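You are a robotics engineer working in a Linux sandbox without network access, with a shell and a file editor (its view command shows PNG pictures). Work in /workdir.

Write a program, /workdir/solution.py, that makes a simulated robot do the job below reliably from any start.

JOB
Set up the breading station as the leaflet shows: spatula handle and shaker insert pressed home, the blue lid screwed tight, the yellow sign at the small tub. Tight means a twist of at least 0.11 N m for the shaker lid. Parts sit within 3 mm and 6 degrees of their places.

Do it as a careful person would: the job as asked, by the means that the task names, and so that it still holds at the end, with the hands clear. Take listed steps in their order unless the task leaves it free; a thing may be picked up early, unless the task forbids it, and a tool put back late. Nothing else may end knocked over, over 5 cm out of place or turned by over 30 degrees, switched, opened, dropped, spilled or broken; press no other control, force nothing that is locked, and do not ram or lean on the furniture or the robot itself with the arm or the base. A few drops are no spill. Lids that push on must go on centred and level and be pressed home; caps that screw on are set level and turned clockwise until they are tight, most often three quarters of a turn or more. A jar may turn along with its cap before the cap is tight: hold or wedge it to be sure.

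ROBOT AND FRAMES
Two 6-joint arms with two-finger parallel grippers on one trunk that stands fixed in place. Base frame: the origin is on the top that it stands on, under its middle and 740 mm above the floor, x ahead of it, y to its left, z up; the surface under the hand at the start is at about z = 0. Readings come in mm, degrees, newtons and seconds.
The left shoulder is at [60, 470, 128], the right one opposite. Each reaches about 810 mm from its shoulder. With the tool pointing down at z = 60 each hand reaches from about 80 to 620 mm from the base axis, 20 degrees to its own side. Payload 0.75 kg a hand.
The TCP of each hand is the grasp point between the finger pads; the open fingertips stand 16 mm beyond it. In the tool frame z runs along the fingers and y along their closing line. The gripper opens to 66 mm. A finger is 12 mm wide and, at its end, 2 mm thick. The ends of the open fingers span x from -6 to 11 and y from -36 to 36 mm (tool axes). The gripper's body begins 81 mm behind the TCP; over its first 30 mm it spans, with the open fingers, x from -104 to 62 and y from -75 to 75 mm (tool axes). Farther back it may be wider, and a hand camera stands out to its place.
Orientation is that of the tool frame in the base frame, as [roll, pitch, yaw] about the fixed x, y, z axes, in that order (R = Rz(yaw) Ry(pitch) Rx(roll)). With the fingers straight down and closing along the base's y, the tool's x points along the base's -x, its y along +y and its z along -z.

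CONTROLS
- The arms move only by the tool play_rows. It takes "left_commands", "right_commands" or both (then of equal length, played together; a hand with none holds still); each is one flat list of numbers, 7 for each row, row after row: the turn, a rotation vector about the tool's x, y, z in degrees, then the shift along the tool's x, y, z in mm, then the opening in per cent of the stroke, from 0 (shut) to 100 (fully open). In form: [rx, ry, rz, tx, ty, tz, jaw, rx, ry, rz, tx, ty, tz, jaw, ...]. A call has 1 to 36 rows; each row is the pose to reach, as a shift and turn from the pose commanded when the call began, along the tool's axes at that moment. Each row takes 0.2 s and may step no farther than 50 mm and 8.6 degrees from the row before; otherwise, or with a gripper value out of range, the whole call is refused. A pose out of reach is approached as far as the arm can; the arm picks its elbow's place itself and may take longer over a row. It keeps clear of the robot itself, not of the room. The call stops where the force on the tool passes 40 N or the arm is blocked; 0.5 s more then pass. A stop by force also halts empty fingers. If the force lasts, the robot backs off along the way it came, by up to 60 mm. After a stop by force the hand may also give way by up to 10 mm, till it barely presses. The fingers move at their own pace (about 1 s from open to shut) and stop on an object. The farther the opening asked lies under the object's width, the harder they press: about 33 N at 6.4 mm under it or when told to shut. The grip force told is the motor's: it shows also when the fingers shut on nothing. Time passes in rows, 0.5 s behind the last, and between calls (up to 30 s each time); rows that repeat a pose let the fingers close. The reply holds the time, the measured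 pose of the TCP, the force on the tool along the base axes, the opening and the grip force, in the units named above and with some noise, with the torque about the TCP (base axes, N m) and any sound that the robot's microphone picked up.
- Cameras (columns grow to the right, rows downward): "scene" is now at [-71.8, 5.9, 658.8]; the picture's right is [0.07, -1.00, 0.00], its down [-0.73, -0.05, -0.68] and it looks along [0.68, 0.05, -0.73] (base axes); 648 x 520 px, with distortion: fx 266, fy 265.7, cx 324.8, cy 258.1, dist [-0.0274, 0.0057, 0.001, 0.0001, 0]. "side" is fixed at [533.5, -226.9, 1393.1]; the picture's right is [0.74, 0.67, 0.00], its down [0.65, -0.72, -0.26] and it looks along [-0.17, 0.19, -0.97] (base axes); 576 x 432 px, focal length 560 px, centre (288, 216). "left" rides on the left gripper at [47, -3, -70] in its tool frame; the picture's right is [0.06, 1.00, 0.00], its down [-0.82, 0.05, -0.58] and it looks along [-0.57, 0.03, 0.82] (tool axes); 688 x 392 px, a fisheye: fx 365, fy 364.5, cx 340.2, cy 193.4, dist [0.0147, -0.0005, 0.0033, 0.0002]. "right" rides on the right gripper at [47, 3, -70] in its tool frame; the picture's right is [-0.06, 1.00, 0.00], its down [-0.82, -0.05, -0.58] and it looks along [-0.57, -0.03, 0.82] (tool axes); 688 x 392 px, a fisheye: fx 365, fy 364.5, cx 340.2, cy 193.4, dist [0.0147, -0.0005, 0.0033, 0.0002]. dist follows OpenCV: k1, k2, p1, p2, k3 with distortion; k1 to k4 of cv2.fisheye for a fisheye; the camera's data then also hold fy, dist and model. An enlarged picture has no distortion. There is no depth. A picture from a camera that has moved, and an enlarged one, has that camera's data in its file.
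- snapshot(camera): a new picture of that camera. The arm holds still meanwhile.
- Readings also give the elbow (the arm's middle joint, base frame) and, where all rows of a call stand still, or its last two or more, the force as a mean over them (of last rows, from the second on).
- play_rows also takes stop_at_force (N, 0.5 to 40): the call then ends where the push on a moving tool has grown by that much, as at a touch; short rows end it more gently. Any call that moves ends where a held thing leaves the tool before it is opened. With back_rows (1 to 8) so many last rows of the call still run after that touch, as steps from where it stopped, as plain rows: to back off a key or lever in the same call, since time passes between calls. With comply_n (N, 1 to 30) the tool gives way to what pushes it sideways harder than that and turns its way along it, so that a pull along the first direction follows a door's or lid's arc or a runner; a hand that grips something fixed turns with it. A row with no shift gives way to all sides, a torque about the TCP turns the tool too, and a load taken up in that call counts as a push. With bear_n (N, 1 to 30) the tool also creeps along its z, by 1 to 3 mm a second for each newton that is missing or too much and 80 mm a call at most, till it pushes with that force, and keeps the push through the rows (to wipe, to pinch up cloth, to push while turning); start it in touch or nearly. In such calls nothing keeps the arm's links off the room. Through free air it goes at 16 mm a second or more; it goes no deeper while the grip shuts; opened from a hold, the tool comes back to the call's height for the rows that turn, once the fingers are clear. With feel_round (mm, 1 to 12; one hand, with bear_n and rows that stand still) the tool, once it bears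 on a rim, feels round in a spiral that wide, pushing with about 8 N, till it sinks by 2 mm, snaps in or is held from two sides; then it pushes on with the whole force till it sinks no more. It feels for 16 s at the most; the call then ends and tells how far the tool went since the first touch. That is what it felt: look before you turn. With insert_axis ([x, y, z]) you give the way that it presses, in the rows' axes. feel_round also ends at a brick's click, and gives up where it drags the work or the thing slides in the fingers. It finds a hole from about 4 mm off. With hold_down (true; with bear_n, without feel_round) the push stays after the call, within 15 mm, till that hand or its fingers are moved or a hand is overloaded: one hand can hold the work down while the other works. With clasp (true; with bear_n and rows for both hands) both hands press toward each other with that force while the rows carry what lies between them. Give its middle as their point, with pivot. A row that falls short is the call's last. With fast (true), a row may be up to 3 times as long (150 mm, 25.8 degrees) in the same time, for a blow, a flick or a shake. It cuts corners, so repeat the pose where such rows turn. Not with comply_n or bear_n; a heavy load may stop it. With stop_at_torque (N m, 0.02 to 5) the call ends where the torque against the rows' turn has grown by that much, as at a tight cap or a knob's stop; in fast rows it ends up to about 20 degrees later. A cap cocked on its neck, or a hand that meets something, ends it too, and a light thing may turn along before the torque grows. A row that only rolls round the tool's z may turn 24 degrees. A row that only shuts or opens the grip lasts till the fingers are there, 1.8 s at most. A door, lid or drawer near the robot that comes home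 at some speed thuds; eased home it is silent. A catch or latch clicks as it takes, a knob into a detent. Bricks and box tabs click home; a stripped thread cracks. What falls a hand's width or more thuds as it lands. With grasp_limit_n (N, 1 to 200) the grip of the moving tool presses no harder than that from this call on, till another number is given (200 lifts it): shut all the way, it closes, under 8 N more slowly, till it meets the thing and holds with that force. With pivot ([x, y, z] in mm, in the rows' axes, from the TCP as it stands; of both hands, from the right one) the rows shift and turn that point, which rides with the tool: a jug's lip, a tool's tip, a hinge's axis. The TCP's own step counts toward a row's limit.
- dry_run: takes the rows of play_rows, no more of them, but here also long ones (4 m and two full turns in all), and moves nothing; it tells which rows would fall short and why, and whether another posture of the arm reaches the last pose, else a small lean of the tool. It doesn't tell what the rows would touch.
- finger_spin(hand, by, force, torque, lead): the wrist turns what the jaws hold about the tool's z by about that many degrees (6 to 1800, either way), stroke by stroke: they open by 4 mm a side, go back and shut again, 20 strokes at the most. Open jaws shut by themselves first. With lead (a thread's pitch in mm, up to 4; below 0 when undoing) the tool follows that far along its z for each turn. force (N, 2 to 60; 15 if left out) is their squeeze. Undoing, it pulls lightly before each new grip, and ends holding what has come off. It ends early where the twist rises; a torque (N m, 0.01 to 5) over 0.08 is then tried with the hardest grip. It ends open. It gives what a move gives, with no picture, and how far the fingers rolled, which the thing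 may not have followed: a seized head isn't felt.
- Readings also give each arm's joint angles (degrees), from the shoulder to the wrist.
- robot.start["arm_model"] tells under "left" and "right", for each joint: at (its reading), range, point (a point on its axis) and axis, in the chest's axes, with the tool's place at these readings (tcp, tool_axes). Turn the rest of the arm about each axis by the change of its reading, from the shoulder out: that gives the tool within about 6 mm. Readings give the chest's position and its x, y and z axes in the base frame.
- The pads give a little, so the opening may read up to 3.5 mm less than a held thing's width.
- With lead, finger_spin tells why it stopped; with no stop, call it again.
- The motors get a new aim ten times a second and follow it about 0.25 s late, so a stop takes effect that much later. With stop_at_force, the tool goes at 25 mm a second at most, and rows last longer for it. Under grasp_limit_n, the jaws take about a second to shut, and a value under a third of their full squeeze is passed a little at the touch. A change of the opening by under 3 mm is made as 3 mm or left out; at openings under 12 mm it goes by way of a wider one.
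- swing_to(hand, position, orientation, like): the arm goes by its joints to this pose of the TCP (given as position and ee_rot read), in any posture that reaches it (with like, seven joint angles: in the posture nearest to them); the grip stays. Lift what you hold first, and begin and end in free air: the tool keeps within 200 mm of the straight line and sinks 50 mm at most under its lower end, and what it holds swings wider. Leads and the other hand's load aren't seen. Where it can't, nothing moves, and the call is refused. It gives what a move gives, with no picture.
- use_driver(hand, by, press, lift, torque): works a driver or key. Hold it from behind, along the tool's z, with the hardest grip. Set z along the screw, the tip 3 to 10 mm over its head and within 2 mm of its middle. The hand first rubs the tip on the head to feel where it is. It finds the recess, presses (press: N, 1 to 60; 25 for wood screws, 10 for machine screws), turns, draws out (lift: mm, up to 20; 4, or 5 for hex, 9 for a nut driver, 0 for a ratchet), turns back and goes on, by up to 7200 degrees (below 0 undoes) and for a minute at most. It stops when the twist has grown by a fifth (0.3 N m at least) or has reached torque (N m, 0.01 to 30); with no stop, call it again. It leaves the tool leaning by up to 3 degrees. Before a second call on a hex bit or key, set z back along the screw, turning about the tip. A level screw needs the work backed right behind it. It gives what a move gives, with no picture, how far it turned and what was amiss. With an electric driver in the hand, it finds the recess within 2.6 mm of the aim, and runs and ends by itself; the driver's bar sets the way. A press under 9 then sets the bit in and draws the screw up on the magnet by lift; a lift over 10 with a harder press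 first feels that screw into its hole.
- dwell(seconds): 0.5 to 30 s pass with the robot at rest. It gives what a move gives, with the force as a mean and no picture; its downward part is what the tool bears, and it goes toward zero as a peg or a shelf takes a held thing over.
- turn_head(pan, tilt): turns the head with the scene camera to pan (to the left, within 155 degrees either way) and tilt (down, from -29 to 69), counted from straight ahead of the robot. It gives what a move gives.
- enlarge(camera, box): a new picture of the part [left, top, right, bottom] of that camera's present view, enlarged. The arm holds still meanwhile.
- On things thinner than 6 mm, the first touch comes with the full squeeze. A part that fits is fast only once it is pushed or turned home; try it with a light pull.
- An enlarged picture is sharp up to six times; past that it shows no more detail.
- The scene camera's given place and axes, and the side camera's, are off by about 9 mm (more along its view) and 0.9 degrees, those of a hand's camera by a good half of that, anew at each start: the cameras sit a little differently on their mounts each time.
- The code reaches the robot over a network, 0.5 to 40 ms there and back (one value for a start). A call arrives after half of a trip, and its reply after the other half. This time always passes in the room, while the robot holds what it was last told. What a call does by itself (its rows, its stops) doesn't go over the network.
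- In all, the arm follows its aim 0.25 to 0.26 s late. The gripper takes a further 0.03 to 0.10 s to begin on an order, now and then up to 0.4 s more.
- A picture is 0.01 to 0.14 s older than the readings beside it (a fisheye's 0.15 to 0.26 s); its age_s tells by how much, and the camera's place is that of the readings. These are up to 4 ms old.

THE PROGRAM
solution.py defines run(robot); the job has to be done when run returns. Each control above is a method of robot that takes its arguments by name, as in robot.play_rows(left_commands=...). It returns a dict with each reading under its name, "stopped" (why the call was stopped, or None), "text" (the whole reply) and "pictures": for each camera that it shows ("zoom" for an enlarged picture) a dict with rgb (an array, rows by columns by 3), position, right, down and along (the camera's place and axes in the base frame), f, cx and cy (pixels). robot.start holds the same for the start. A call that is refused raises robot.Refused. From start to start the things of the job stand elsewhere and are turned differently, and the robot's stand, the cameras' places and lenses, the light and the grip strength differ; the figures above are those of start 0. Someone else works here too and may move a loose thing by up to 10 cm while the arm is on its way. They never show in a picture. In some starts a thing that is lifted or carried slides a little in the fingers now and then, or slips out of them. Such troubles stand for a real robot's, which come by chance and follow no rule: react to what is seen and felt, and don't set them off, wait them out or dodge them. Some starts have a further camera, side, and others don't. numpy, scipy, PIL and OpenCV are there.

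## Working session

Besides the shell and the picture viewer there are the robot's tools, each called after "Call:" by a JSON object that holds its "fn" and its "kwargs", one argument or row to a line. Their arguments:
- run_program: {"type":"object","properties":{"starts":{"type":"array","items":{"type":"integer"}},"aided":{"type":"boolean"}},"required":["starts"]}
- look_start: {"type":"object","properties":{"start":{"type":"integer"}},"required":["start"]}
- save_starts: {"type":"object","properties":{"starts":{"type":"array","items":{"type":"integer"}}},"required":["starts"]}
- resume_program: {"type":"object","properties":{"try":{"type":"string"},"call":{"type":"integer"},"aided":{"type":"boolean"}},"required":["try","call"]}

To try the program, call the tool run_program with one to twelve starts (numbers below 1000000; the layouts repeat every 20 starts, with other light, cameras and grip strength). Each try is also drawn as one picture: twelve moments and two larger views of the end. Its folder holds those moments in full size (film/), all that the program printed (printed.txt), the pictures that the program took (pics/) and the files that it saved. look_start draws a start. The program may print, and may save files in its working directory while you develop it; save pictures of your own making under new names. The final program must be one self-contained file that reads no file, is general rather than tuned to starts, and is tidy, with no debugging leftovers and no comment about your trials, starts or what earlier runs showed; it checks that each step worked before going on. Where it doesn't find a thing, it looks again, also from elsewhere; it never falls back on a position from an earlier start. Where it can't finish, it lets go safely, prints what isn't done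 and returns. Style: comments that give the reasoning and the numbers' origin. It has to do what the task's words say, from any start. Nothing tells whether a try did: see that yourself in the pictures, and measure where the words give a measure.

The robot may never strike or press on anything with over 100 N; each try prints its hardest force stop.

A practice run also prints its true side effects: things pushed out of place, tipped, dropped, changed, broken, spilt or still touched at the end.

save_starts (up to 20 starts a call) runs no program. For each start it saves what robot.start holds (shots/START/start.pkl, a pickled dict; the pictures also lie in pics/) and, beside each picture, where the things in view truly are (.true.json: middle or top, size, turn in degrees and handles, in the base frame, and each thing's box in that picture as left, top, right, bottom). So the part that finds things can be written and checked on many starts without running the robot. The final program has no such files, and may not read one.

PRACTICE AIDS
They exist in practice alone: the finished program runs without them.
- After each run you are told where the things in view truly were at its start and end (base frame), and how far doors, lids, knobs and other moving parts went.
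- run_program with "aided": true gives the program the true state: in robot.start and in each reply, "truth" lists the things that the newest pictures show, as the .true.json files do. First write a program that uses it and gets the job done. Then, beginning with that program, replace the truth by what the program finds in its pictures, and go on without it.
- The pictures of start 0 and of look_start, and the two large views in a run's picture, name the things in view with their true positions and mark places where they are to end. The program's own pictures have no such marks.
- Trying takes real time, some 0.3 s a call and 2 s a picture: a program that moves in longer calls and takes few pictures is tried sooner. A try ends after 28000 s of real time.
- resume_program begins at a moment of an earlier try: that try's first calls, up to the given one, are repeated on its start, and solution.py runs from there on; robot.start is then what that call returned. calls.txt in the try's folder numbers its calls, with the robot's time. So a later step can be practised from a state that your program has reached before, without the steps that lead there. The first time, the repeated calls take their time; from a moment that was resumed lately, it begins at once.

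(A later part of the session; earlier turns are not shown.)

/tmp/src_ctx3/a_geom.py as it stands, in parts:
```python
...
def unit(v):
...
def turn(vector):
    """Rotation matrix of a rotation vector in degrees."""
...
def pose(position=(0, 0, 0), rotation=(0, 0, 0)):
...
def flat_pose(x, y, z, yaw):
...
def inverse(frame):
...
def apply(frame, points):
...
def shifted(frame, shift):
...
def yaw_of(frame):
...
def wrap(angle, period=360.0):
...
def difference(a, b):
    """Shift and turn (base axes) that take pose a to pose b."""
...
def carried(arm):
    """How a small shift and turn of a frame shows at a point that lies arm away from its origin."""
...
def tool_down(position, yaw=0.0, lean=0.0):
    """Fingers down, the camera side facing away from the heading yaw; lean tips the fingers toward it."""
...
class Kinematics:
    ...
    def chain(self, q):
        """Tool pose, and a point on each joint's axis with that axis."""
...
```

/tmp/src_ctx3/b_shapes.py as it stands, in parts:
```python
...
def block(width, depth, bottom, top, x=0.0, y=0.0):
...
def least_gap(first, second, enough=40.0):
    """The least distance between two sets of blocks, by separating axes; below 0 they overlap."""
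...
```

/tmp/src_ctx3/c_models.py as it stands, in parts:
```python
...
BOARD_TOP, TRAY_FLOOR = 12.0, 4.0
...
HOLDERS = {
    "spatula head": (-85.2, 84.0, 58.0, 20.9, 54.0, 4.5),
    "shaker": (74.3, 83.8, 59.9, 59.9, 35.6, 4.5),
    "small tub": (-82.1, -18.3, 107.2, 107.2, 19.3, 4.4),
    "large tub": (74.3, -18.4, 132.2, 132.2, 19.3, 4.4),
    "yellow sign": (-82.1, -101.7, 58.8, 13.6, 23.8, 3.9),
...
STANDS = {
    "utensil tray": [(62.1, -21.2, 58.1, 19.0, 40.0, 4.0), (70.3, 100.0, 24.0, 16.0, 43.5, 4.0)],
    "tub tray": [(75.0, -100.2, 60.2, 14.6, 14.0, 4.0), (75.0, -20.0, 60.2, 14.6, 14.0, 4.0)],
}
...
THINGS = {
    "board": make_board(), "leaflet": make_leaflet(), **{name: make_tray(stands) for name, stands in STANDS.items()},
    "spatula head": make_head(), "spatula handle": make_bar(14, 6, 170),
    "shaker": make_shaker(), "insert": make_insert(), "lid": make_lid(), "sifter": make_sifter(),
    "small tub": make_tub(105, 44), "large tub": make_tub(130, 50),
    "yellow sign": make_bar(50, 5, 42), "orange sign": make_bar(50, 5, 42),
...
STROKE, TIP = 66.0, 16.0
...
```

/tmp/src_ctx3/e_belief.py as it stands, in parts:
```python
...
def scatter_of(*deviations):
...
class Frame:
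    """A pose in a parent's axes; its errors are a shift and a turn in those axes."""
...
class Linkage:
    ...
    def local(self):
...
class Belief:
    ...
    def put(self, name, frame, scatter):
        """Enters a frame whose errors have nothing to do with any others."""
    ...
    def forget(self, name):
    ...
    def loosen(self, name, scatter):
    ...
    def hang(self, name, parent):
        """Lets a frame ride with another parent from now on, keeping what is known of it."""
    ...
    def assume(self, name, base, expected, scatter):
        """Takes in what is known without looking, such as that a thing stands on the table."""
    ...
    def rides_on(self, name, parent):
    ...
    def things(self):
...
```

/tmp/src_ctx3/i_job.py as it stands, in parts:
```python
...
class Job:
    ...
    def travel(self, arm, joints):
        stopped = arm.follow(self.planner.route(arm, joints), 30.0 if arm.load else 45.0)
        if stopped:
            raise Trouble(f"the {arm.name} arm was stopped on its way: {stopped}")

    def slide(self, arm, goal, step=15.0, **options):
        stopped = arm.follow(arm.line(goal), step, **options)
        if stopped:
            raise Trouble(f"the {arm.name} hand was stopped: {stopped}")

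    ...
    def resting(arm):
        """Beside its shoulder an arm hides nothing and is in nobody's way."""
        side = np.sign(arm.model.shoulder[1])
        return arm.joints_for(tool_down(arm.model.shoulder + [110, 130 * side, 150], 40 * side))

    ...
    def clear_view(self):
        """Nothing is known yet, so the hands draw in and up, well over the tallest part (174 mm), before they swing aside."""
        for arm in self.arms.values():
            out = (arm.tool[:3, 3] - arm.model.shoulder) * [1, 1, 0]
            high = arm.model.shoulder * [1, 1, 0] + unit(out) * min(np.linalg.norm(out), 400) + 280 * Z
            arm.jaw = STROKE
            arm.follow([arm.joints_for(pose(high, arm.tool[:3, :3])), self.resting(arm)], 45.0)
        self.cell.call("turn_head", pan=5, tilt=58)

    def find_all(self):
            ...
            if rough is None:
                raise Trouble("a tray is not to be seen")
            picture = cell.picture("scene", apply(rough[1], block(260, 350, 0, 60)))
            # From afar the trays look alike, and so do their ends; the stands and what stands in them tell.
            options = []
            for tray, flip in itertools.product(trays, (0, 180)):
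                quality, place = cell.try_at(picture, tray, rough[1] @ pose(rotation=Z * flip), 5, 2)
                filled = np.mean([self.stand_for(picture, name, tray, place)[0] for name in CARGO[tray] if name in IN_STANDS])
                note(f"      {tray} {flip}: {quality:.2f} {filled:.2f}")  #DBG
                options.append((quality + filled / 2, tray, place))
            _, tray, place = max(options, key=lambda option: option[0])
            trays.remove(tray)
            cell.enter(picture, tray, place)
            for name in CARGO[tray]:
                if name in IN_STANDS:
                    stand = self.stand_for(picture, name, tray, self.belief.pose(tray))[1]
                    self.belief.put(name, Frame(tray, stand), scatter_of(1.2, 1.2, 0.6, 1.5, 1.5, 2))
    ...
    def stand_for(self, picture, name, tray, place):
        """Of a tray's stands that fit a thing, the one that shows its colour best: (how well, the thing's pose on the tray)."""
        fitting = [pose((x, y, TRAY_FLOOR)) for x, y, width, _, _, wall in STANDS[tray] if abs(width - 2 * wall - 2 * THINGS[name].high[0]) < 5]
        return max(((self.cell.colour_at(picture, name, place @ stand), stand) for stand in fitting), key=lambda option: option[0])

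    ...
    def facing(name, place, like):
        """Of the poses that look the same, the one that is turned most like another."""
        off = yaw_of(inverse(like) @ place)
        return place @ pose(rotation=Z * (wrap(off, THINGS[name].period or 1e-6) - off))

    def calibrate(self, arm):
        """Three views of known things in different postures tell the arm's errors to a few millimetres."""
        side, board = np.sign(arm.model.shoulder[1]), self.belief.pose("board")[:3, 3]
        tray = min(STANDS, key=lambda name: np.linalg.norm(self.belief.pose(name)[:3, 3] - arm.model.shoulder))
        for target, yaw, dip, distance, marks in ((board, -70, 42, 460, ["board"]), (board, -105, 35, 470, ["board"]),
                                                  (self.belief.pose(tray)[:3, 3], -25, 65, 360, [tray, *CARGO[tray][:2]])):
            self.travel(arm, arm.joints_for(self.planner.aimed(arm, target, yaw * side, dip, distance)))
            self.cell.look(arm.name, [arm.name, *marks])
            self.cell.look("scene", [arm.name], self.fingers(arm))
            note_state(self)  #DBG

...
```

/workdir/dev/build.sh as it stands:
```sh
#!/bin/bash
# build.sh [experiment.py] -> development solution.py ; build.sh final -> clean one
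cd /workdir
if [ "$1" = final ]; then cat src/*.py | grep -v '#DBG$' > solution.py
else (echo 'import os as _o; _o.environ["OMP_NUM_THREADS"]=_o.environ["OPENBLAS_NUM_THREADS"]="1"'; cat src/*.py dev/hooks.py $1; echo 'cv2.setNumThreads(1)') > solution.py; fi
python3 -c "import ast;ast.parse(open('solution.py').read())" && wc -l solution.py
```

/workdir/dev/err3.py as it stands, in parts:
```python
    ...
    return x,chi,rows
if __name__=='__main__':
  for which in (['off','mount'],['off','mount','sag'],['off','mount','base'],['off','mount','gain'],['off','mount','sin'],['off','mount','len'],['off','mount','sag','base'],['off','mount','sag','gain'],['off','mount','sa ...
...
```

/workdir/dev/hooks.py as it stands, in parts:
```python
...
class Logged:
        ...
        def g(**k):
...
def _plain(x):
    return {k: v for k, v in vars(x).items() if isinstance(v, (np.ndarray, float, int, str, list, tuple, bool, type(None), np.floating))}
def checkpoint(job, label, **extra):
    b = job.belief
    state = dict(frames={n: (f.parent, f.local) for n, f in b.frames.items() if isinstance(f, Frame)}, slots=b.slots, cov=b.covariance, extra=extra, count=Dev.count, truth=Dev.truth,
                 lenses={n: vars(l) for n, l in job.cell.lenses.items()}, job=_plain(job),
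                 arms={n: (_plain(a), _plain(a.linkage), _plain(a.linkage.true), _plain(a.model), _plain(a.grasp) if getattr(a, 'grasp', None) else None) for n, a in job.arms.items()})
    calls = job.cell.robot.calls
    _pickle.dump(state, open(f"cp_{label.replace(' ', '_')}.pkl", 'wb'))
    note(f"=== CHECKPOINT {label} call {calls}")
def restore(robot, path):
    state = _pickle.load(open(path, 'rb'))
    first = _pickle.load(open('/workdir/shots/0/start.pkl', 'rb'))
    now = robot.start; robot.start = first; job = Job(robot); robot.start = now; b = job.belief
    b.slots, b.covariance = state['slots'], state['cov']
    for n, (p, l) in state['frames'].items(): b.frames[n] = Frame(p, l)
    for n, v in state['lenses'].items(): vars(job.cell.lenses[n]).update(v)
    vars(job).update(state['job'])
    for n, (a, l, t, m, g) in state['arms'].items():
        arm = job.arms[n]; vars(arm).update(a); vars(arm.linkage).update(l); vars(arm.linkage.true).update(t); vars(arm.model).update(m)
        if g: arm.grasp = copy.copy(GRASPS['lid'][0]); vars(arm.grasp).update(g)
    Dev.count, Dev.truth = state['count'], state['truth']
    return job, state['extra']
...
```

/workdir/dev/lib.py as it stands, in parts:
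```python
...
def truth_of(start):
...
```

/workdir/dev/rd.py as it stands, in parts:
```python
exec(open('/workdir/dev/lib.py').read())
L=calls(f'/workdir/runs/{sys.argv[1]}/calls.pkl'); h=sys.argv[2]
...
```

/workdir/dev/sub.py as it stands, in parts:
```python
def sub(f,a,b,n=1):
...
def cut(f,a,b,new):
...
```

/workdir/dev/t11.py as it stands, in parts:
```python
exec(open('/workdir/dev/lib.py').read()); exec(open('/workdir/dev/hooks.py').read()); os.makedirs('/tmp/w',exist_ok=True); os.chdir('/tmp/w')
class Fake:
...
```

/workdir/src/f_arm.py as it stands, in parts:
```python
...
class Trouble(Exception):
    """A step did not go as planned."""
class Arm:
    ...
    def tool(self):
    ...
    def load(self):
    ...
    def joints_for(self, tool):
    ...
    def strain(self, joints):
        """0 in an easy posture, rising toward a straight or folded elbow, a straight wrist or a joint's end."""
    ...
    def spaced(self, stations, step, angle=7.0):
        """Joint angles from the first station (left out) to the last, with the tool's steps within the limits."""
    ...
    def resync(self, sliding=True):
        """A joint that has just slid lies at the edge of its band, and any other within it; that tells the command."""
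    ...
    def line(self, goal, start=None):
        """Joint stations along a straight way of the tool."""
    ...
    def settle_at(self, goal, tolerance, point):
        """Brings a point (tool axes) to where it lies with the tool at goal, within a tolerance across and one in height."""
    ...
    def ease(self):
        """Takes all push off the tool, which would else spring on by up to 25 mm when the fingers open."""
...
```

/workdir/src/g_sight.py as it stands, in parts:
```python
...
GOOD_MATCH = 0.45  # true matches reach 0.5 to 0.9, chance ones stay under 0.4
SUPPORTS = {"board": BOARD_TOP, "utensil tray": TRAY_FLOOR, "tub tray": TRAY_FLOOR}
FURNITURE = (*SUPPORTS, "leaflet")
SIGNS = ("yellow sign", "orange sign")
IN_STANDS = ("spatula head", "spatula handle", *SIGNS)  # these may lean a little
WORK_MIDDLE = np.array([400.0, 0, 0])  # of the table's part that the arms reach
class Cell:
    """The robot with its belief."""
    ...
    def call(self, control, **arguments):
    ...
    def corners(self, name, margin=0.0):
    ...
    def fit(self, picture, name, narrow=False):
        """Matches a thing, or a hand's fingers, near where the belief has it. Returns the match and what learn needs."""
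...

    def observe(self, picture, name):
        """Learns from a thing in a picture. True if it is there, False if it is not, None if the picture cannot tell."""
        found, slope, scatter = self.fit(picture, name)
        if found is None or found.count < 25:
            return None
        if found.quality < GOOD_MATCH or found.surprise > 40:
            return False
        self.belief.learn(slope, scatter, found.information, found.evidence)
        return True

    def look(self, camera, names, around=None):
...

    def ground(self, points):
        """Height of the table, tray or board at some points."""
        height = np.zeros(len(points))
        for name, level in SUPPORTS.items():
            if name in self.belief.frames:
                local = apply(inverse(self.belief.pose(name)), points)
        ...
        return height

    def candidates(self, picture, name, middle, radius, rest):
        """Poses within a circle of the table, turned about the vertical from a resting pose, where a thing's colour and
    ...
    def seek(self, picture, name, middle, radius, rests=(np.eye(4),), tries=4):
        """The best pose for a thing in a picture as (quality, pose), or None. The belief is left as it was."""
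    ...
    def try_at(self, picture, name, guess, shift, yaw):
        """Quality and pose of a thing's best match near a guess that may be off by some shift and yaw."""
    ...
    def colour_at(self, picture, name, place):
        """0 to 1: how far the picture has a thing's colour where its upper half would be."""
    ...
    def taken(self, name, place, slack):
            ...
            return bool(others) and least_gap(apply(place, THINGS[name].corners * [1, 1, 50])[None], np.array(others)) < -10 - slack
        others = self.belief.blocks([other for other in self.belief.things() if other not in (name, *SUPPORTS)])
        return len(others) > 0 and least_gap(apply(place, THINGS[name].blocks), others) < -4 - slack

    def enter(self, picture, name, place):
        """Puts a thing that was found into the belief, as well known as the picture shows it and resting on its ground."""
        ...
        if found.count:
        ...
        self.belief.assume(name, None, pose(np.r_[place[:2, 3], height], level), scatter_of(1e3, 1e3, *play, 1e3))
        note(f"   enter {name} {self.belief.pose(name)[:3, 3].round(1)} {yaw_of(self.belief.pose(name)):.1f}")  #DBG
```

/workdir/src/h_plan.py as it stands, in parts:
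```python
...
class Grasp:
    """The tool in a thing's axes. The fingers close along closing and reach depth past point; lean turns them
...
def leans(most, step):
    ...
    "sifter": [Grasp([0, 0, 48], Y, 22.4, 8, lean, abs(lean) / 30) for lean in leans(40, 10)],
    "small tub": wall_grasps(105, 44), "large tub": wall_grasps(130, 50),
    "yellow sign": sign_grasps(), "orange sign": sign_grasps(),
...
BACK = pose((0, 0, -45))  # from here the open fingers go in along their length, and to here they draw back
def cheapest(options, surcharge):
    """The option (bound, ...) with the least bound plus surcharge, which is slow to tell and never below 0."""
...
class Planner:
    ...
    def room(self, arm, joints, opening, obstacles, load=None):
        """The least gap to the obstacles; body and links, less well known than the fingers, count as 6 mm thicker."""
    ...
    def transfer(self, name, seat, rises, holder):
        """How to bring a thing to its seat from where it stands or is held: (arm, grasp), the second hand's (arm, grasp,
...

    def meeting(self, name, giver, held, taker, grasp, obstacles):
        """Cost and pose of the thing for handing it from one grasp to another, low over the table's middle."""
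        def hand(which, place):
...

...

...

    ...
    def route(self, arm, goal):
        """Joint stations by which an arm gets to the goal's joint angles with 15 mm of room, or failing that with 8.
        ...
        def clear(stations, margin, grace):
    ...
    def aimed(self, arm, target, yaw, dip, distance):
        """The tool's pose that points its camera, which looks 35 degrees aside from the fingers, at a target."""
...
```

```bash
cd /workdir && rm src/i_job.py && cat > src/i_scout.py <<'EOF'


# ---------------------------------------------------------------------------------------------
# Moving about, and getting to know the place.
# ---------------------------------------------------------------------------------------------

CARGO = {"utensil tray": ["sifter", "shaker", "lid", "insert", "spatula head", "spatula handle"],
         "tub tray": ["large tub", "small tub", "yellow sign", "orange sign"]}
TOPPLES = (*IN_STANDS, "shaker")  # these may be found lying on a side
HEAD_POSES = [(5, 58), (20, 50), (-12, 50)]  # pan and tilt; the first has the whole work in the picture's middle


class Mover:
    def __init__(self, robot):
        self.cell = Cell(robot)
        self.belief, self.planner, self.arms = self.cell.belief, Planner(self.cell), self.cell.arms

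    def travel(self, arm, joints):
        stopped = arm.follow(self.planner.route(arm, joints), 30.0 if arm.load else 45.0)
        if stopped:
            raise Trouble(f"the {arm.name} arm was stopped on its way: {stopped}")

    @staticmethod
    def slide(arm, goal, step=15.0, **options):
        stopped = arm.follow(arm.line(goal), step, **options)
        if stopped:
            raise Trouble(f"the {arm.name} hand was stopped: {stopped}")

    @staticmethod
    def resting(arm):
        """Beside its shoulder an arm hides nothing and is in nobody's way."""
        side = np.sign(arm.model.shoulder[1])
        return arm.joints_for(tool_down(arm.model.shoulder + [110, 130 * side, 150], 40 * side))

    def rest(self, arm):
        if np.abs(arm.joints - self.resting(arm)).max() > 10:
            self.travel(arm, self.resting(arm))

    @staticmethod
    def fingers(arm):
        return apply(arm.tool, block(40, arm.opening + 50, -45, TIP + 10))


class Scout(Mover):
    def clear_view(self):
        """Nothing is known yet, so the hands draw in and up, well over the tallest part (174 mm), before they swing aside."""
        for arm in self.arms.values():
            out = (arm.tool[:3, 3] - arm.model.shoulder) * [1, 1, 0]
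            high = arm.model.shoulder * [1, 1, 0] + unit(out) * min(np.linalg.norm(out), 400) + 280 * Z
            arm.jaw = STROKE
            arm.follow([arm.joints_for(pose(high, arm.tool[:3, :3])), self.resting(arm)], 45.0)

    def turn_head(self, pan, tilt):
        self.cell.call("turn_head", pan=pan, tilt=tilt)
        return self.cell.picture("scene")

    def find_furniture(self):
        """Finds board, leaflet and trays with what is on them; what is missing is sought again with the head turned."""
        cell, known = self.cell, self.belief.frames
        for head in HEAD_POSES:
            self.turn_head(*head)
            for name in ("board", "leaflet"):
                if name not in known:
                    picture = cell.picture("scene")
                    found = cell.seek(picture, name, WORK_MIDDLE, 450)
                    if found:
                        cell.enter(picture, name, found[1])
                        cell.look("scene", [name], cell.corners(name, 10))
            for _ in STANDS:
                self.find_tray([name for name in STANDS if name not in known])
            if all(name in known for name in FURNITURE):
                if head != HEAD_POSES[0]:
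                    self.turn_head(*HEAD_POSES[0])
                return
        raise Trouble("not to be seen: " + ", ".join(name for name in FURNITURE if name not in known))

    def find_tray(self, trays):
        cell = self.cell
        rough = trays and cell.seek(cell.picture("scene"), trays[0], WORK_MIDDLE, 650)
        if not rough:
            return
        picture = cell.picture("scene", apply(rough[1], block(260, 350, 0, 60)))
        # From afar the trays look alike, and so do their ends; the stands and what stands in them tell.
        options = []
        for tray, flip in itertools.product(trays, (0, 180)):
            quality, place = cell.try_at(picture, tray, rough[1] @ pose(rotation=Z * flip), 5, 2)
            filled = np.mean([self.stand_for(picture, name, tray, place)[0] for name in CARGO[tray] if name in IN_STANDS])
            note(f"      {tray} {flip}: {quality:.2f} {filled:.2f}")  #DBG
            options.append((quality + filled / 2, tray, place))
        _, tray, place = max(options, key=lambda option: option[0])
        cell.enter(picture, tray, place)
        for name in CARGO[tray]:
            if name in IN_STANDS:
                stand = self.stand_for(picture, name, tray, self.belief.pose(tray))[1]
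                self.belief.put(name, Frame(tray, stand), scatter_of(1.2, 1.2, 0.6, 1.5, 1.5, 2))
                if cell.observe(picture, name) is not False:
                    continue
                self.belief.forget(name)
            found = cell.seek(picture, name, self.belief.pose(tray)[:3, 3], 190, tries=3)
            if found:
                cell.enter(picture, name, self.facing(name, found[1], self.belief.pose(tray)))

    def stand_for(self, picture, name, tray, place):
        """Of a tray's stands that fit a thing, the one that shows its colour best: (how well, the thing's pose on the tray)."""
        fitting = [pose((x, y, TRAY_FLOOR)) for x, y, width, _, _, wall in STANDS[tray]
                   if abs(width - 2 * wall - 2 * THINGS[name].high[0]) < 5]
        return max(((self.cell.colour_at(picture, name, place @ stand), stand) for stand in fitting), key=lambda option: option[0])

    @staticmethod
    def facing(name, place, like):
        """Of the poses that look the same, the one that is turned most like another."""
        off = yaw_of(inverse(like) @ place)
        return place @ pose(rotation=Z * (wrap(off, THINGS[name].period or 1e-6) - off))

    def calibrate(self, arm):
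        """Three views of known things in different postures tell the arm's errors to a few millimetres."""
        side, board = np.sign(arm.model.shoulder[1]), self.belief.pose("board")[:3, 3]
        tray = min(STANDS, key=lambda name: np.linalg.norm(self.belief.pose(name)[:3, 3] - arm.model.shoulder))
        for target, yaw, dip, distance, marks in ((board, -70, 42, 460, ["board"]), (board, -105, 35, 470, ["board"]),
                                                  (self.belief.pose(tray)[:3, 3], -25, 65, 360, [tray, *CARGO[tray][:2]])):
            self.travel(arm, arm.joints_for(self.planner.aimed(arm, target, yaw * side, dip, distance)))
            self.cell.look(arm.name, [arm.name, *marks])
            self.cell.look("scene", [arm.name], self.fingers(arm))
            note_state(self)  #DBG

    def track(self, support):
        """Board and trays are light and slide when a part rubs on them. Returns the picture that shows one, or None.
        One that has slid along an edge still fits by half, so the match has to be a good one."""
        for slack in (8, 35):
            self.belief.loosen(support, scatter_of(slack, slack, 0, 0, 0, slack / 3.5))
            before = self.belief.pose(support)  #DBG
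            picture = self.cell.picture("scene", self.cell.corners(support, 2 * slack))
            if self.cell.observe(picture, support, 0.6 if slack < 20 else 0.5):
                note(f"   tracked {support} {difference(before, self.belief.pose(support))[[0, 1, 5]].round(1)}")  #DBG
                return picture
        return None

    def survey(self):
        """Someone else may have moved something: looks over the trays, and finds again what is not in its place."""
        for tray in STANDS:
            names = [name for name in CARGO[tray] if name in self.belief.frames and self.belief.frames[name].parent == tray]
            picture = self.track(tray) if names else None
            for name in names if picture else ():
                self.belief.loosen(name, scatter_of(1, 1, 0, 0, 0, 1))
                if self.cell.observe(picture, name) is False:
                    self.cell.doubtful.add(name)
        for name in itertools.chain(*CARGO.values()):
            if name in self.cell.doubtful or name not in self.belief.frames:
                self.find(name)

    def find(self, name):
        """Seeks a thing with the head's camera and then with a hand's, near its last place first. True if it is found."""
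        cell, belief = self.cell, self.belief
        last = belief.pose(name if name in belief.frames else next(tray for tray in CARGO if name in CARGO[tray]))
        note(f"   FIND {name}")  #DBG
        for arm in self.arms.values():
            self.rest(arm)
        for support in SUPPORTS:
            self.track(support)
        if name in belief.frames:
            belief.loosen(name, scatter_of(3, 3, 0.5, 1, 1, 3))
            if cell.observe(cell.picture("scene", cell.corners(name, 40)), name, 0.55):
                cell.doubtful.discard(name)
                return True
        # Circles of 170 mm on this grid cover all that the arms reach.
        spots = [last[:3, 3] * [1, 1, 0]] + [np.array([x, y, 0.0]) for x in (220, 450) for y in range(-460, 461, 230)]
        spots.sort(key=lambda spot: np.linalg.norm(spot - last[:3, 3]))
        rests = [np.eye(4)] + [pose(rotation=X * 90)] * (name in TOPPLES)
        cell.doubtful.add(name)
        for by_hand, spot in [(False, spots[0]), (True, spots[0])] + list(itertools.product((False, True), spots[1:])):
            if by_hand:
                arm, joints = self.planner.overview(spot)
                if arm is None:
                    continue
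                self.rest(cell.other(arm))
                self.travel(arm, joints)
                picture = cell.picture(arm.name)
            else:
                for arm in self.arms.values():
                    self.rest(arm)
                picture = cell.picture("scene", spot + block(340, 340, 0, 40))
            found = cell.seek(picture, name, spot, 170, rests, tries=6)
            # Far from its last place a chance match is likelier than the thing.
            if found and found[0] > (0.5 if spot is spots[0] else 0.6):
                cell.enter(picture, name, self.facing(name, found[1], last))
                cell.doubtful.discard(name)
                return True
        return False
EOF
cat > src/j_job.py <<'EOF'


# ---------------------------------------------------------------------------------------------
# The job, in the leaflet's order.
# ---------------------------------------------------------------------------------------------

class Seat:
    """Where a part belongs: on which base, where its foot lies there, how deep it goes in, by how much it may be off
    as it enters (the gap round it and the chamfers that lead it in), and how high it rests before it is made fast."""

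    def __init__(self, base, foot, depth, play, loose=0.0):
        self.base, self.local, self.depth, self.play, self.loose = base, pose(foot), depth, play, loose


def on_board(name, play):
    x, y, _, _, top, _ = HOLDERS[name]
    return Seat("board", (x, y, BOARD_TOP), top - BOARD_TOP, play)


SEATS = {
    "spatula head": on_board("spatula head", 2.6),
    "spatula handle": Seat("spatula head", (0, 0, 55), 20, 1.8, loose=4.0),
    "shaker": on_board("shaker", 2.8),
    "insert": Seat("shaker", (0, 0, 82.6), 8, 2.0, loose=1.5),
    "lid": Seat("shaker", (0, 0, 72), 21, 2.2, loose=4.0),
    "small tub": on_board("small tub", 4.0),
    "large tub": on_board("large tub", 4.0),
    "sifter": Seat("large tub", (0, 0, 3), 47, 4.0),
    "yellow sign": on_board("yellow sign", 2.6),
    "orange sign": on_board("orange sign", 2.6),
}
PRESSES = {"spatula handle": (11, 15, 19), "insert": (18, 24, 30)}  # N, tried in turn till the fit snaps


class Job(Scout):
    def __init__(self, robot):
        super().__init__(robot)
        self.seated, self.fast = {}, set()  # each seated part's turn in its seat; the parts that are pressed or screwed home

    # ----- Taking a thing

    def landmarks(self, name):
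        """The two standing things nearest to a thing."""
        others = [other for other in self.belief.things() if other not in (name, "leaflet", *self.cell.doubtful)
                  and not any(self.belief.rides_on(other, hand) for hand in self.arms)]
        return sorted(others, key=lambda other: least_gap(self.belief.blocks([name]), self.belief.blocks([other]), 300))[:2]

    def sight(self, arm, name):
        """Looks at a thing from just in front of it, and once more and wider if the two cameras do not agree."""
        for slack in (1.5, 8):
            self.belief.loosen(name, scatter_of(slack, slack, 0.2, 0.3, 0.3, slack))
            far = self.cell.look("scene", [name, arm.name], np.r_[self.cell.corners(name, 5 + 2 * slack), self.fingers(arm)])[name]
            near = self.cell.look(arm.name, [name, *self.landmarks(name)])[name]
            note_state(self, name, arm)  #DBG
            if (far or near) and (False not in (far, near) or slack > 5):
                return
        if not self.holder(name):
            self.cell.doubtful.add(name)
        raise Trouble(f"the {name} is not where it was")

    def close_on(self, arm, name, grasp, goal):
        arm.settle_at(goal, (1.4, 2.0), grasp.pad)
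        arm.grip(0)
        note(f"   gripped {name}: {arm.opening}")  #DBG
        # The opening reads up to 3.5 mm less than the width.
        if not max(grasp.width - 5, grasp.width / 3) < arm.opening < grasp.width + 2.5:
            raise Trouble(f"the fingers did not get the {name}")

    def take(self, arm, name, grasp):
        """Takes a thing from where it stands, or from the other hand."""
        arm.jaw = grasp.opening
        self.travel(arm, arm.joints_for(self.belief.pose(name) @ grasp.pose @ BACK))
        self.sight(arm, name)
        goal = self.belief.pose(name) @ grasp.pose
        try:
            stopped = arm.follow([arm.joints_for(goal @ pose(Z * -short)) for short in (36, 18, 0)], 15.0, touching=True)
            if stopped or np.linalg.norm(difference(arm.tool, goal)[:3]) > 8:
                raise Trouble(f"the {arm.name} hand met something on its way to the {name}")
            arm.resync()
            self.close_on(arm, name, grasp, goal)
        except Trouble:
            self.let_go(arm, grasp.opening)
            raise
        # The pads centre it between them and square it to their faces; along them it stays where it was.
        self.belief.hang(name, arm.name)
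        lever = carried(self.belief.frames[name].local[:3, 3] - grasp.pad)
        self.belief.loosen(name, lever @ scatter_of(1, 3, 1, 4, 2, 4) @ lever.T)
        self.belief.assume(name, arm.name, inverse(grasp.pose), lever @ scatter_of(9, 0.7, 9, 1.5, 15, 1.5) @ lever.T)
        arm.grasp, arm.held_at = grasp, arm.opening

    def holder(self, name):
        return next((arm for arm in self.arms.values() if arm.load == name), None)

    def let_go(self, arm, opening):
        arm.grip(opening)
        arm.follow(arm.line(arm.tool @ BACK), 15.0)

    def rise_for(self, name):
        """How far a thing has to be lifted to be clear of all round it."""
        obstacles, blocks = self.planner.obstacles(but=[name]), self.belief.blocks([name])
        return next((rise for rise in range(20, 90, 5) if least_gap(blocks + Z * rise, obstacles) > 15), 90)

    def pick(self, arm, name, grasp, rise):
        """Takes and lifts a thing. One that binds in its stand would take the tray along; it is then set back."""
        support = self.belief.frames[name].parent
        self.take(arm, name, grasp)
        start = arm.tool
        stopped = arm.follow(arm.line(shifted(start, Z * rise)), 12.0, touching=True)
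        short = rise - (arm.tool[2, 3] - start[2, 3])
        note(f"   lifted {name}, short by {short:.1f}")  #DBG
        if stopped or short > 12 or (name in IN_STANDS and support in SUPPORTS and not self.track(support)):
            arm.follow(arm.line(start), 12.0, touching=True)
            arm.ease()
            self.belief.hang(name, support)
            self.cell.doubtful.add(name)
            self.let_go(arm, grasp.opening)
            raise Trouble(f"the {name} did not come free")
        arm.resync()

    def may_have_slid(self, arm, amount=1.0):
        """A held thing can slide along the pads and turn about their closing line."""
        lever = carried(self.belief.frames[arm.load].local[:3, 3] - arm.grasp.pad)
        self.belief.loosen(arm.load, amount ** 2 * lever @ scatter_of(2, 0.3, 2, 0.7, 3, 0.7) @ lever.T)

    def hand_over(self, giver, taker, grasp, meeting):
        name = giver.load
        self.travel(giver, giver.joints_for(meeting @ inverse(self.belief.frames[name].local)))
        self.may_have_slid(giver, 2.0)
        self.cell.look("scene", [name, giver.name], np.r_[self.cell.corners(name, 15), self.fingers(giver)])
        self.cell.look(giver.name, [name])
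        self.take(taker, name, grasp)
        self.let_go(giver, giver.grasp.opening)

    # ----- Setting a thing in its seat

    def seat_pose(self, name, spin=0.0):
        return self.belief.pose(SEATS[name].base) @ SEATS[name].local @ pose(rotation=Z * spin)

    def mouth(self, name):
        """Points round the opening that a part goes into, and round the part's foot just above it."""
        seat, size = SEATS[name], THINGS[name].high[:2] * 2
        return apply(self.seat_pose(name), block(*(size + 3), seat.depth + 1, seat.depth + 14))

    def inspect(self, name, cameras, arm):
        """Looks at a part and its seat. True if each of them shows in most of the pictures that can tell."""
        mouth, base = self.mouth(name), SEATS[name].base
        around = np.r_[self.cell.corners(name, 8), mouth + 25 * unit(mouth - mouth.mean(0))]
        marks, sights = [base, name] if base == "board" else [base, "board", name], []
        for camera in cameras:
            sights.append(self.cell.look(camera, marks, None if camera == arm.name else around))
        note_state(self, name, arm)  #DBG
        votes = [[sight[mark] for sight in sights] for mark in (name, base)]
        return all(vote.count(True) >= max(1, vote.count(False)) for vote in votes)

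    def inspect_held(self, arm, cameras, slid):
        name = arm.load
        self.may_have_slid(arm, slid)
        if not self.inspect(name, cameras, arm):
            self.track("board")
            self.may_have_slid(arm, 4.0)
            if not self.inspect(name, cameras, arm):
                raise Trouble(f"the {name} and its place are not both to be seen")

    def miss(self, name, spin):
        """By how much a part is off its seat: across, in height and in turn."""
        off = difference(self.seat_pose(name, spin), self.belief.pose(name))
        note(f"   off {name}: {off.round(1)}")  #DBG
        return np.linalg.norm(off[:2]), off[2], np.linalg.norm(off[3:] if THINGS[name].period else off[3:5])

    def height(self, name):
        return self.belief.pose(name)[2, 3] - self.seat_pose(name)[2, 3]

    def tool_for(self, arm, spin, height):
        return shifted(self.seat_pose(arm.load, spin), Z * height) @ inverse(self.belief.frames[arm.load].local)

    def watchers(self, arm, name):
        """The cameras for a fit. For a close one the other hand comes to look on from the side."""
        other = self.cell.other(arm)
        outlook = self.planner.outlook(other, self.mouth(name)) if SEATS[name].play < 3.5 else None
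        if outlook is None:
            return ["scene", arm.name]
        other.jaw = STROKE
        self.travel(other, outlook)
        self.cell.look(other.name, ["board"])
        return ["scene", arm.name, other.name]

    def line_up(self, arm, spin):
        """Brings the held part to just above its seat, checked by sight. Returns the cameras that see it there."""
        name = arm.load
        seat = SEATS[name]
        self.travel(arm, arm.joints_for(self.tool_for(arm, spin, seat.depth + 22)))
        cameras = self.watchers(arm, name)
        self.inspect_held(arm, cameras, 1.5)
        for attempt in range(4):
            goal = self.tool_for(arm, spin, seat.depth + 4)
            if arm.strain(arm.joints_for(goal)) == np.inf:
                raise Trouble(f"the {name} has slid too far in the fingers")
            if attempt == 0 or self.miss(name, spin)[2] > 1.5:
                self.slide(arm, goal, 8.0)
            arm.settle_at(goal, (seat.play / 3, 2.5), self.belief.frames[name].local[:3, 3])
            self.inspect_held(arm, cameras, 0.4)
            across, _, askew = self.miss(name, spin)
            if across < seat.play / 2 and askew < 2.5:
                break
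        return cameras

    def lower(self, arm, spin):
        """Lowers the held part in short steps. Where it lags 4 mm behind them it has met something, and the hand feels
        round for the way on. Returns whether it has gone in."""
        name = arm.load
        seat, aim, feels = SEATS[name], self.height(name), 0
        while self.height(name) > seat.loose + 0.8 and aim > seat.loose - 3:
            aim = max(aim - (5 if aim > seat.depth - 8 else 8), seat.loose - 3)
            stopped = arm.follow(arm.line(self.tool_for(arm, spin, aim)), 6.0, touching=True)
            self.miss(name, spin)  #DBG
            if stopped or self.height(name) > max(aim + 4, seat.loose + 2.5):
                if feels == 2:
                    break
                arm.bear(6 if name in PRESSES else 12, feel_round=2.5)
                arm.ease()
                self.miss(name, spin)  #DBG
                aim, feels = self.height(name), feels + 1
        return self.height(name) < min(seat.depth - 3, seat.loose + seat.depth / 3)

    def press(self, arm, name, forces):
        """Presses harder and harder till the fit snaps home."""
        for force in forces:
            if "snap" in self.cell.sounds:
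                break
            arm.bear(force, 8)
        if "snap" in self.cell.sounds:
            self.fast.add(name)

    def set_down(self, arm, spin):
        name = arm.load
        seat, cameras = SEATS[name], self.line_up(arm, spin)
        checkpoint(self, f"lined up {name}", spin=spin, cameras=cameras)  #DBG
        self.cell.sounds = ""
        if not self.lower(arm, spin):
            self.slide(arm, shifted(arm.tool, Z * (seat.depth + 15 - self.height(name))), 8.0)
            raise Trouble(f"the {name} did not go in")
        if name in PRESSES:
            self.press(arm, name, PRESSES[name])
        arm.ease()
        self.miss(name, spin)  #DBG
        # Once let go it rights itself and drops what is left of the way.
        drop = max(self.height(name), 0)
        self.belief.put(name, Frame(seat.base, shifted(seat.local @ pose(rotation=Z * spin), Z * drop / 2)),
                        scatter_of(1.5, 1.5, 1.5 + drop / 2, 1.5, 1.5, 2))
        self.let_go(arm, arm.grasp.release)
        self.check_seat(name, spin, cameras, arm)

    def check_seat(self, name, spin, cameras, arm):
        """The job allows 3 mm and 6 degrees; a little of that is kept back for the error of sight."""
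        seat = SEATS[name]
        self.track("board")
        if seat.base != "board":
            self.belief.loosen(seat.base, scatter_of(0.5, 0.5, 0, 0.4, 0.4, 0.7))
        if not self.inspect(name, cameras, arm):
            self.cell.doubtful.add(name)
            raise Trouble(f"the {name} is not seen in its place")
        across, height, askew = self.miss(name, spin)
        if across > 2.8 or askew > 5 or height > 2.5 + (0 if name in self.fast else seat.loose):
            raise Trouble(f"the {name} does not sit right")
        self.seated[name] = spin
        note(f"   SEATED {name} fast {name in self.fast}")  #DBG

    def bring(self, name):
        holder = self.holder(name)
        rise = 0 if holder else self.rise_for(name)
        (arm, grasp), second, spin = self.planner.transfer(name, self.seat_pose(name), (rise, SEATS[name].depth + 22), holder)
        self.rest(self.cell.other(arm))
        if not holder:
            self.pick(arm, name, grasp, rise)
        if second:
            self.hand_over(arm, *second)
            arm = second[0]
        self.set_down(arm, spin)

    # ----- Making things fast

    def push_home(self, name):
        """Where the grip was too weak to press a part home, the shut fingertips push on its top."""
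        top = THINGS[name].high[2]
        arm, grasp = self.planner.reach_for(name, [Grasp([0, 0, top], Y, 0, 0, lean) for lean in leans(48, 6)])
        self.rest(self.cell.other(arm))
        arm.jaw = 0
        self.travel(arm, arm.joints_for(shifted(self.belief.pose(name) @ grasp.pose, Z * 30)))
        self.sight(arm, name)
        goal = shifted(self.belief.pose(name) @ grasp.pose, Z * 7)
        self.slide(arm, goal, 8.0)
        arm.settle_at(goal, (0.9, 2.5), grasp.pad)
        self.cell.sounds = ""
        self.press(arm, name, (*PRESSES[name][1:], 30))
        arm.ease()
        self.slide(arm, shifted(arm.tool, Z * 35))
        self.track("board")
        if name not in self.fast:
            raise Trouble(f"the {name} did not snap home")

    def screw(self):
        raise Trouble("not yet")

    # ----- The whole

    def is_done(self, name):
        return name in self.seated and (name in self.fast or not SEATS[name].loose)

    def do(self, name):
        if name not in self.seated:
            if not self.holder(name):
                self.survey()
            if name in self.cell.doubtful or name not in self.belief.frames:
                raise Trouble(f"the {name} is not to be found")
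            self.track("board")
            self.bring(name)
        checkpoint(self, f"seated {name}")  #DBG
        if not self.is_done(name):
            self.screw() if name == "lid" else self.push_home(name)

    def run(self):
        self.clear_view()
        self.find_furniture()
        for arm in self.arms.values():
            self.calibrate(arm)
            self.rest(arm)
        for name in SEATS:
            checkpoint(self, f"before {name}")  #DBG
            for attempt in range(3):
                if self.is_done(name) or not (SEATS[name].base == "board" or SEATS[name].base in self.seated):
                    break
                try:
                    self.do(name)
                except Trouble as trouble:
                    note(f"TROUBLE {trouble}")  #DBG
                    checkpoint(self, f"trouble {name} {attempt}")  #DBG
                    print(trouble)
            if self.holder(name):
                return
        for arm in self.arms.values():
            self.rest(arm)


def run(robot):
    Job(robot).run()
EOF
python3 - <<'EOF'
exec(open('/workdir/dev/sub.py').read())
f='src/g_sight.py'
sub(f,"def observe(self, picture, name):","def observe(self, picture, name, least=GOOD_MATCH):")
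sub(f,"if found.quality < GOOD_MATCH or found.surprise > 40:","if found.quality < least or found.surprise > 40:")
sub(f,'''        note(f"   enter {name}''','''        if name not in FURNITURE:
            self.belief.hang(name, self.support_at(place[:3, 3]))
        note(f"   enter {name}''')
cut(f,"    def ground(self","    def candidates",'''    def is_over(self, support, points):
        if support not in self.belief.frames:
            return np.zeros(len(points), bool)
        return (np.abs(apply(inverse(self.belief.pose(support)), points)[:, :2]) < THINGS[support].high[:2]).all(1)

    def support_at(self, point):
        return next((name for name in SUPPORTS if self.is_over(name, point[None])[0]), None)

    def ground(self, points):
        """Height of the table, tray or board at some points."""
        return np.max([level * self.is_over(name, points) for name, level in SUPPORTS.items()], axis=0)

''')
sub(f,'''if other not in (name, *SUPPORTS)])''','''if other not in (name, *SUPPORTS, *self.doubtful)])''')
f='src/h_plan.py'
sub(f,'''    def meeting(self''','''    def reach_for(self, name, grasps):
        """The arm and the grasp, of those given, that get at a thing most easily where it is."""
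        holds = list(itertools.product(self.cell.arms.values(), grasps))
        stances = self.stances(name, self.belief.pose(name), 30, self.obstacles(but=[name]), holds, False)
        option = cheapest(stances, lambda stance: stance[3]())[1]
        if option is None:
            raise Trouble(f"no hand gets at the {name}")
        return option[1:3]

    def meeting(self''')
open('/workdir/src/h_plan.py','a').write('''
    def overview(self, spot):
        """An empty hand, and joint angles from which its camera looks steeply down on a spot of the table; or two Nones."""
        options = []
        for arm, yaw, dip in itertools.product(self.cell.arms.values(), range(0, 360, 20), (45, 60, 75)):
            joints = arm.joints_for(self.aimed(arm, spot, yaw, dip, 360))
            options.append((np.inf if arm.load else arm.strain(joints) + (75 - dip) / 20, arm, joints))
        obstacles = self.obstacles()
        option = cheapest(options, lambda option: 0.0 if self.room(option[1], option[2], STROKE, obstacles) > 35 else np.inf)[1]
        return option[1:] if option else (None, None)
''')
f='dev/hooks.py'
sub(f,"if isinstance(v, (np.ndarray, float, int, str, list, tuple, bool, type(None), np.floating))}","if isinstance(v, (np.ndarray, float, int, str, list, tuple, bool, type(None), np.floating, set)) or k == 'seated'}")
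sub(f,"job=_plain(job),","job=_plain(job), doubtful=job.cell.doubtful,")
sub(f,"vars(job).update(state['job'])","vars(job).update(state['job']); job.cell.doubtful = state['doubtful']")
EOF
cat > dev/sim.py <<'EOF'
# kinematic dry run of the job over layouts: no vision, no physics
exec(open('/workdir/dev/lib.py').read()); exec(open('/workdir/dev/hooks.py').read()); os.makedirs('/tmp/w',exist_ok=True); os.chdir('/tmp/w')
class Fake:
    def __init__(s,st): s.start=st; s.calls=0
ROWS=[0]; WORST=[]
def follow(self, stations, step=40.0, touching=False, **o):
    ROWS[0]+=len(self.spaced([self.joints]+list(stations),step,min(7.0,step/2)))+3
    bad=[j for j in stations if self.strain(j)==np.inf]
    if bad: WORST.append(f'strain {self.name} {bad[0].round()}')
    self.linkage.reading=stations[-1]-self.linkage.zeros; self.opening=self.jaw if self.jaw or not self.load else self.opening
Arm.follow=follow; Arm.settle_at=lambda *a,**k:None; Arm.ease=lambda s:None
def bear(s,*a,**k): s.cell.sounds='snap'
Arm.bear=bear
def grip(s,o,**k): s.jaw=s.opening=o
Arm.grip=grip
def close_on(s,arm,name,grasp,goal): arm.jaw=0; arm.opening=grasp.width-1
Job.close_on=close_on
Cell.look=lambda s,c,names,around=None:{n:True for n in names}
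Scout.track=lambda s,n:True; Scout.survey=lambda s:None; Cell.call=lambda *a,**k:{}
def checkpoint(*a,**k): pass
def note_state(*a,**k): pass
LOG=[]
def note(t): LOG.append(t)
def show(arm,g,T):
    t=T@g.pose; return f"{arm.name[0]} w{g.width:.0f} z{apply(g.pose,g.pad)[2]:.0f} L{np.degrees(np.arccos(-t[2,2])):.0f}"
def setup(s,seed=0):
    job=Job(Fake(pickle.load(open(f'/workdir/shots/{s%20}/start.pkl','rb')))); b=job.belief
    tr=truth_of(s); tr.setdefault('leaflet',flat_pose(623,-33,0,-90))
    rnd=np.random.default_rng(s+100*seed)
    for n,T in tr.items(): b.put(n,Frame(None,T),np.eye(6)*.01)
    for t,ns in CARGO.items():
        for n in ns: b.hang(n,t)
    for a in job.arms.values(): a.linkage.zeros=rnd.normal(size=6)*[1,1,1,2.3,1.2,2.3]
    b.assume=lambda *a:None
    job.clear_view(); return job
if __name__=='__main__':
  for s in [int(a) for a in sys.argv[1:]]:
    job=setup(s); ROWS[0]=0; t=time.process_time(); LOG.clear(); WORST.clear(); out=[]
    for a in job.arms.values():
        try: job.calibrate(a); job.rest(a)
        except Trouble as e: out.append(f'CAL {e}')
    for n in SEATS:
        k=len(LOG)
        try: job.do(n)
        except Trouble as e:
            out.append(f'[{n}: {e}]')
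            if job.holder(n): job.belief.put(n,Frame(SEATS[n].base,SEATS[n].local),np.eye(6)); job.seated[n]=0
        pl=[l for l in LOG[k:] if 'plan' in l]
        if pl: out.append(n[-6:]+' '+'/'.join(l.split()[-1] if 'direct' in l else l.split()[-3] for l in pl)+'!'*sum('margin 8' in l for l in LOG[k:]))
    print(s,f'{time.process_time()-t:.0f}s rows {ROWS[0]}',' '.join(out),WORST[:3],flush=True)
EOF
(python3 dev/sim.py 0 1 2 3 4 5 6 7 8 9 > /tmp/s1.txt 2>&1 &  python3 dev/sim.py 10 11 12 13 14 15 16 17 18 19 > /tmp/s2.txt 2>&1; wait); cat /tmp/s1.txt /tmp/s2.txt | sed 's/\[lid: not yet\] //' | cut -c1-330
```

```text
0 47s rows 1509 a head inf/3.7 handle 5.1/4.3 shaker 0.3 insert 3.8 lid 1.9 ll tub 0.0 ge tub 0.0! sifter 0.7 w sign 0.0 e sign 0.5 []
1 43s rows 1505 a head inf/3.7 handle 5.3/4.3 shaker 0.4 insert 3.9 lid 1.9 ll tub 0.0 ge tub 0.0! sifter 0.7 w sign 0.0 e sign 0.5 []
2 49s rows 1571 a head inf/3.7 handle 5.0/4.3 shaker 0.4 insert 3.9 lid 1.9 ll tub 0.1 ge tub 0.0! sifter 0.7 w sign 0.0 e sign 0.5 []
3 50s rows 1514 a head inf/3.7 handle 6.2/4.3 shaker 0.3 insert 3.7 lid 2.0 ll tub 0.1 ge tub 0.0! sifter 0.8 w sign 0.6 e sign 0.9 []
4 41s rows 1503 a head inf/3.7 handle 4.9/4.3 shaker 0.3 insert 3.8 lid 1.8 ll tub 0.0 ge tub 0.0! sifter 0.6 w sign 0.0 e sign 0.5 []
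5 40s rows 1506 a head inf/3.7 handle 5.4/4.3 shaker 0.4 insert 3.9 lid 1.8 ll tub 0.0 ge tub 0.0! sifter 0.7 w sign 0.0 e sign 0.5 []
6 34s rows 1486 a head inf/3.7 handle 4.9/4.3 shaker 0.4 insert 3.9 lid 1.7 ll tub 0.3 ge tub 0.0! sifter 0.7 w sign 0.0 e sign 0.5 []
7 33s rows 1510 a head inf/3.7 handle 4.8/4.3 shaker 0.3 insert 3.8 lid 2.3 ll tub 0.0 ge tub 0.0! sifter 0.7 w sign 0.0 e sign 0.5 []
8 34s rows 1522 a head inf/3.7 handle 5.3/4.3 shaker 0.4 insert 3.9 lid 2.3 ll tub 0.1 ge tub 0.0! sifter 0.7 w sign 0.0 e sign 0.5 []
9 21s rows 1479 a head 0.8 handle 1.5 shaker 0.1 insert 2.1 lid 1.7 ll tub 0.5 ge tub 0.7 sifter 0.0 w sign 0.0 e sign 3.9 []
10 67s rows 1549 a head inf/3.7 handle inf/4.3 shaker 1.2 insert 4.8/inf lid 3.0 ll tub 0.0 ge tub 0.0!! sifter 1.2 w sign 0.0 e sign 0.5 []
11 25s rows 1472 a head 0.8 handle 1.6 shaker 0.1 insert 2.1 lid 1.0 ll tub 0.3 ge tub 0.3 sifter 0.0 w sign 0.0 e sign 3.9 []
12 57s rows 1524 a head inf/3.7 handle inf/4.3 shaker 1.1 insert 5.2/inf lid 2.4 ll tub 0.0 ge tub 0.0! sifter 1.2 w sign 0.0 e sign 0.5 []
13 28s rows 1491 a head 1.6 handle 2.2 shaker 0.2 insert 3.0 lid 1.3 ll tub 0.1 ge tub 0.2 sifter 0.1 w sign 0.0 e sign 1.0 []
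14 44s rows 1475 a head inf/3.7 handle 5.3/4.3 shaker 0.4 insert 4.0 lid 1.8 ll tub 0.1 ge tub 0.0! sifter 0.7 w sign 0.0 e sign 0.5 []
15 28s rows 1460 a head 1.5 handle 2.3 shaker 0.2 insert 2.9 lid 2.0 ll tub 0.0 ge tub 0.2 sifter 0.1 w sign 0.0 e sign 0.9 []
16 33s rows 1574 a head inf/3.7 handle 5.7/4.3 shaker 0.3 insert 3.8 lid 2.2 ll tub 0.0 ge tub 0.0! sifter 0.6 w sign 0.0 e sign 0.5 []
17 26s rows 1584 a head 0.3 handle 1.2 shaker 0.0 insert 1.2 lid 0.6 ll tub 0.1 ge tub 0.0 sifter 3.3 w sign 0.0 e sign 0.5 []
18 39s rows 1581 a head inf/3.7 handle inf/4.3 shaker 1.3 insert 4.2/inf lid 3.1 ll tub 0.0 ge tub 0.0! sifter 1.2 w sign 0.0 e sign 0.5 []
19 43s rows 1557 a head inf/3.7 handle inf/4.3 shaker 1.2 insert 4.1/inf lid 3.0 ll tub 0.0 ge tub 0.0!! sifter 1.2 w sign 0.1 e sign 0.5 []
```

```bash
cd /workdir
dev/build.sh
```

```text
2136 solution.py
```

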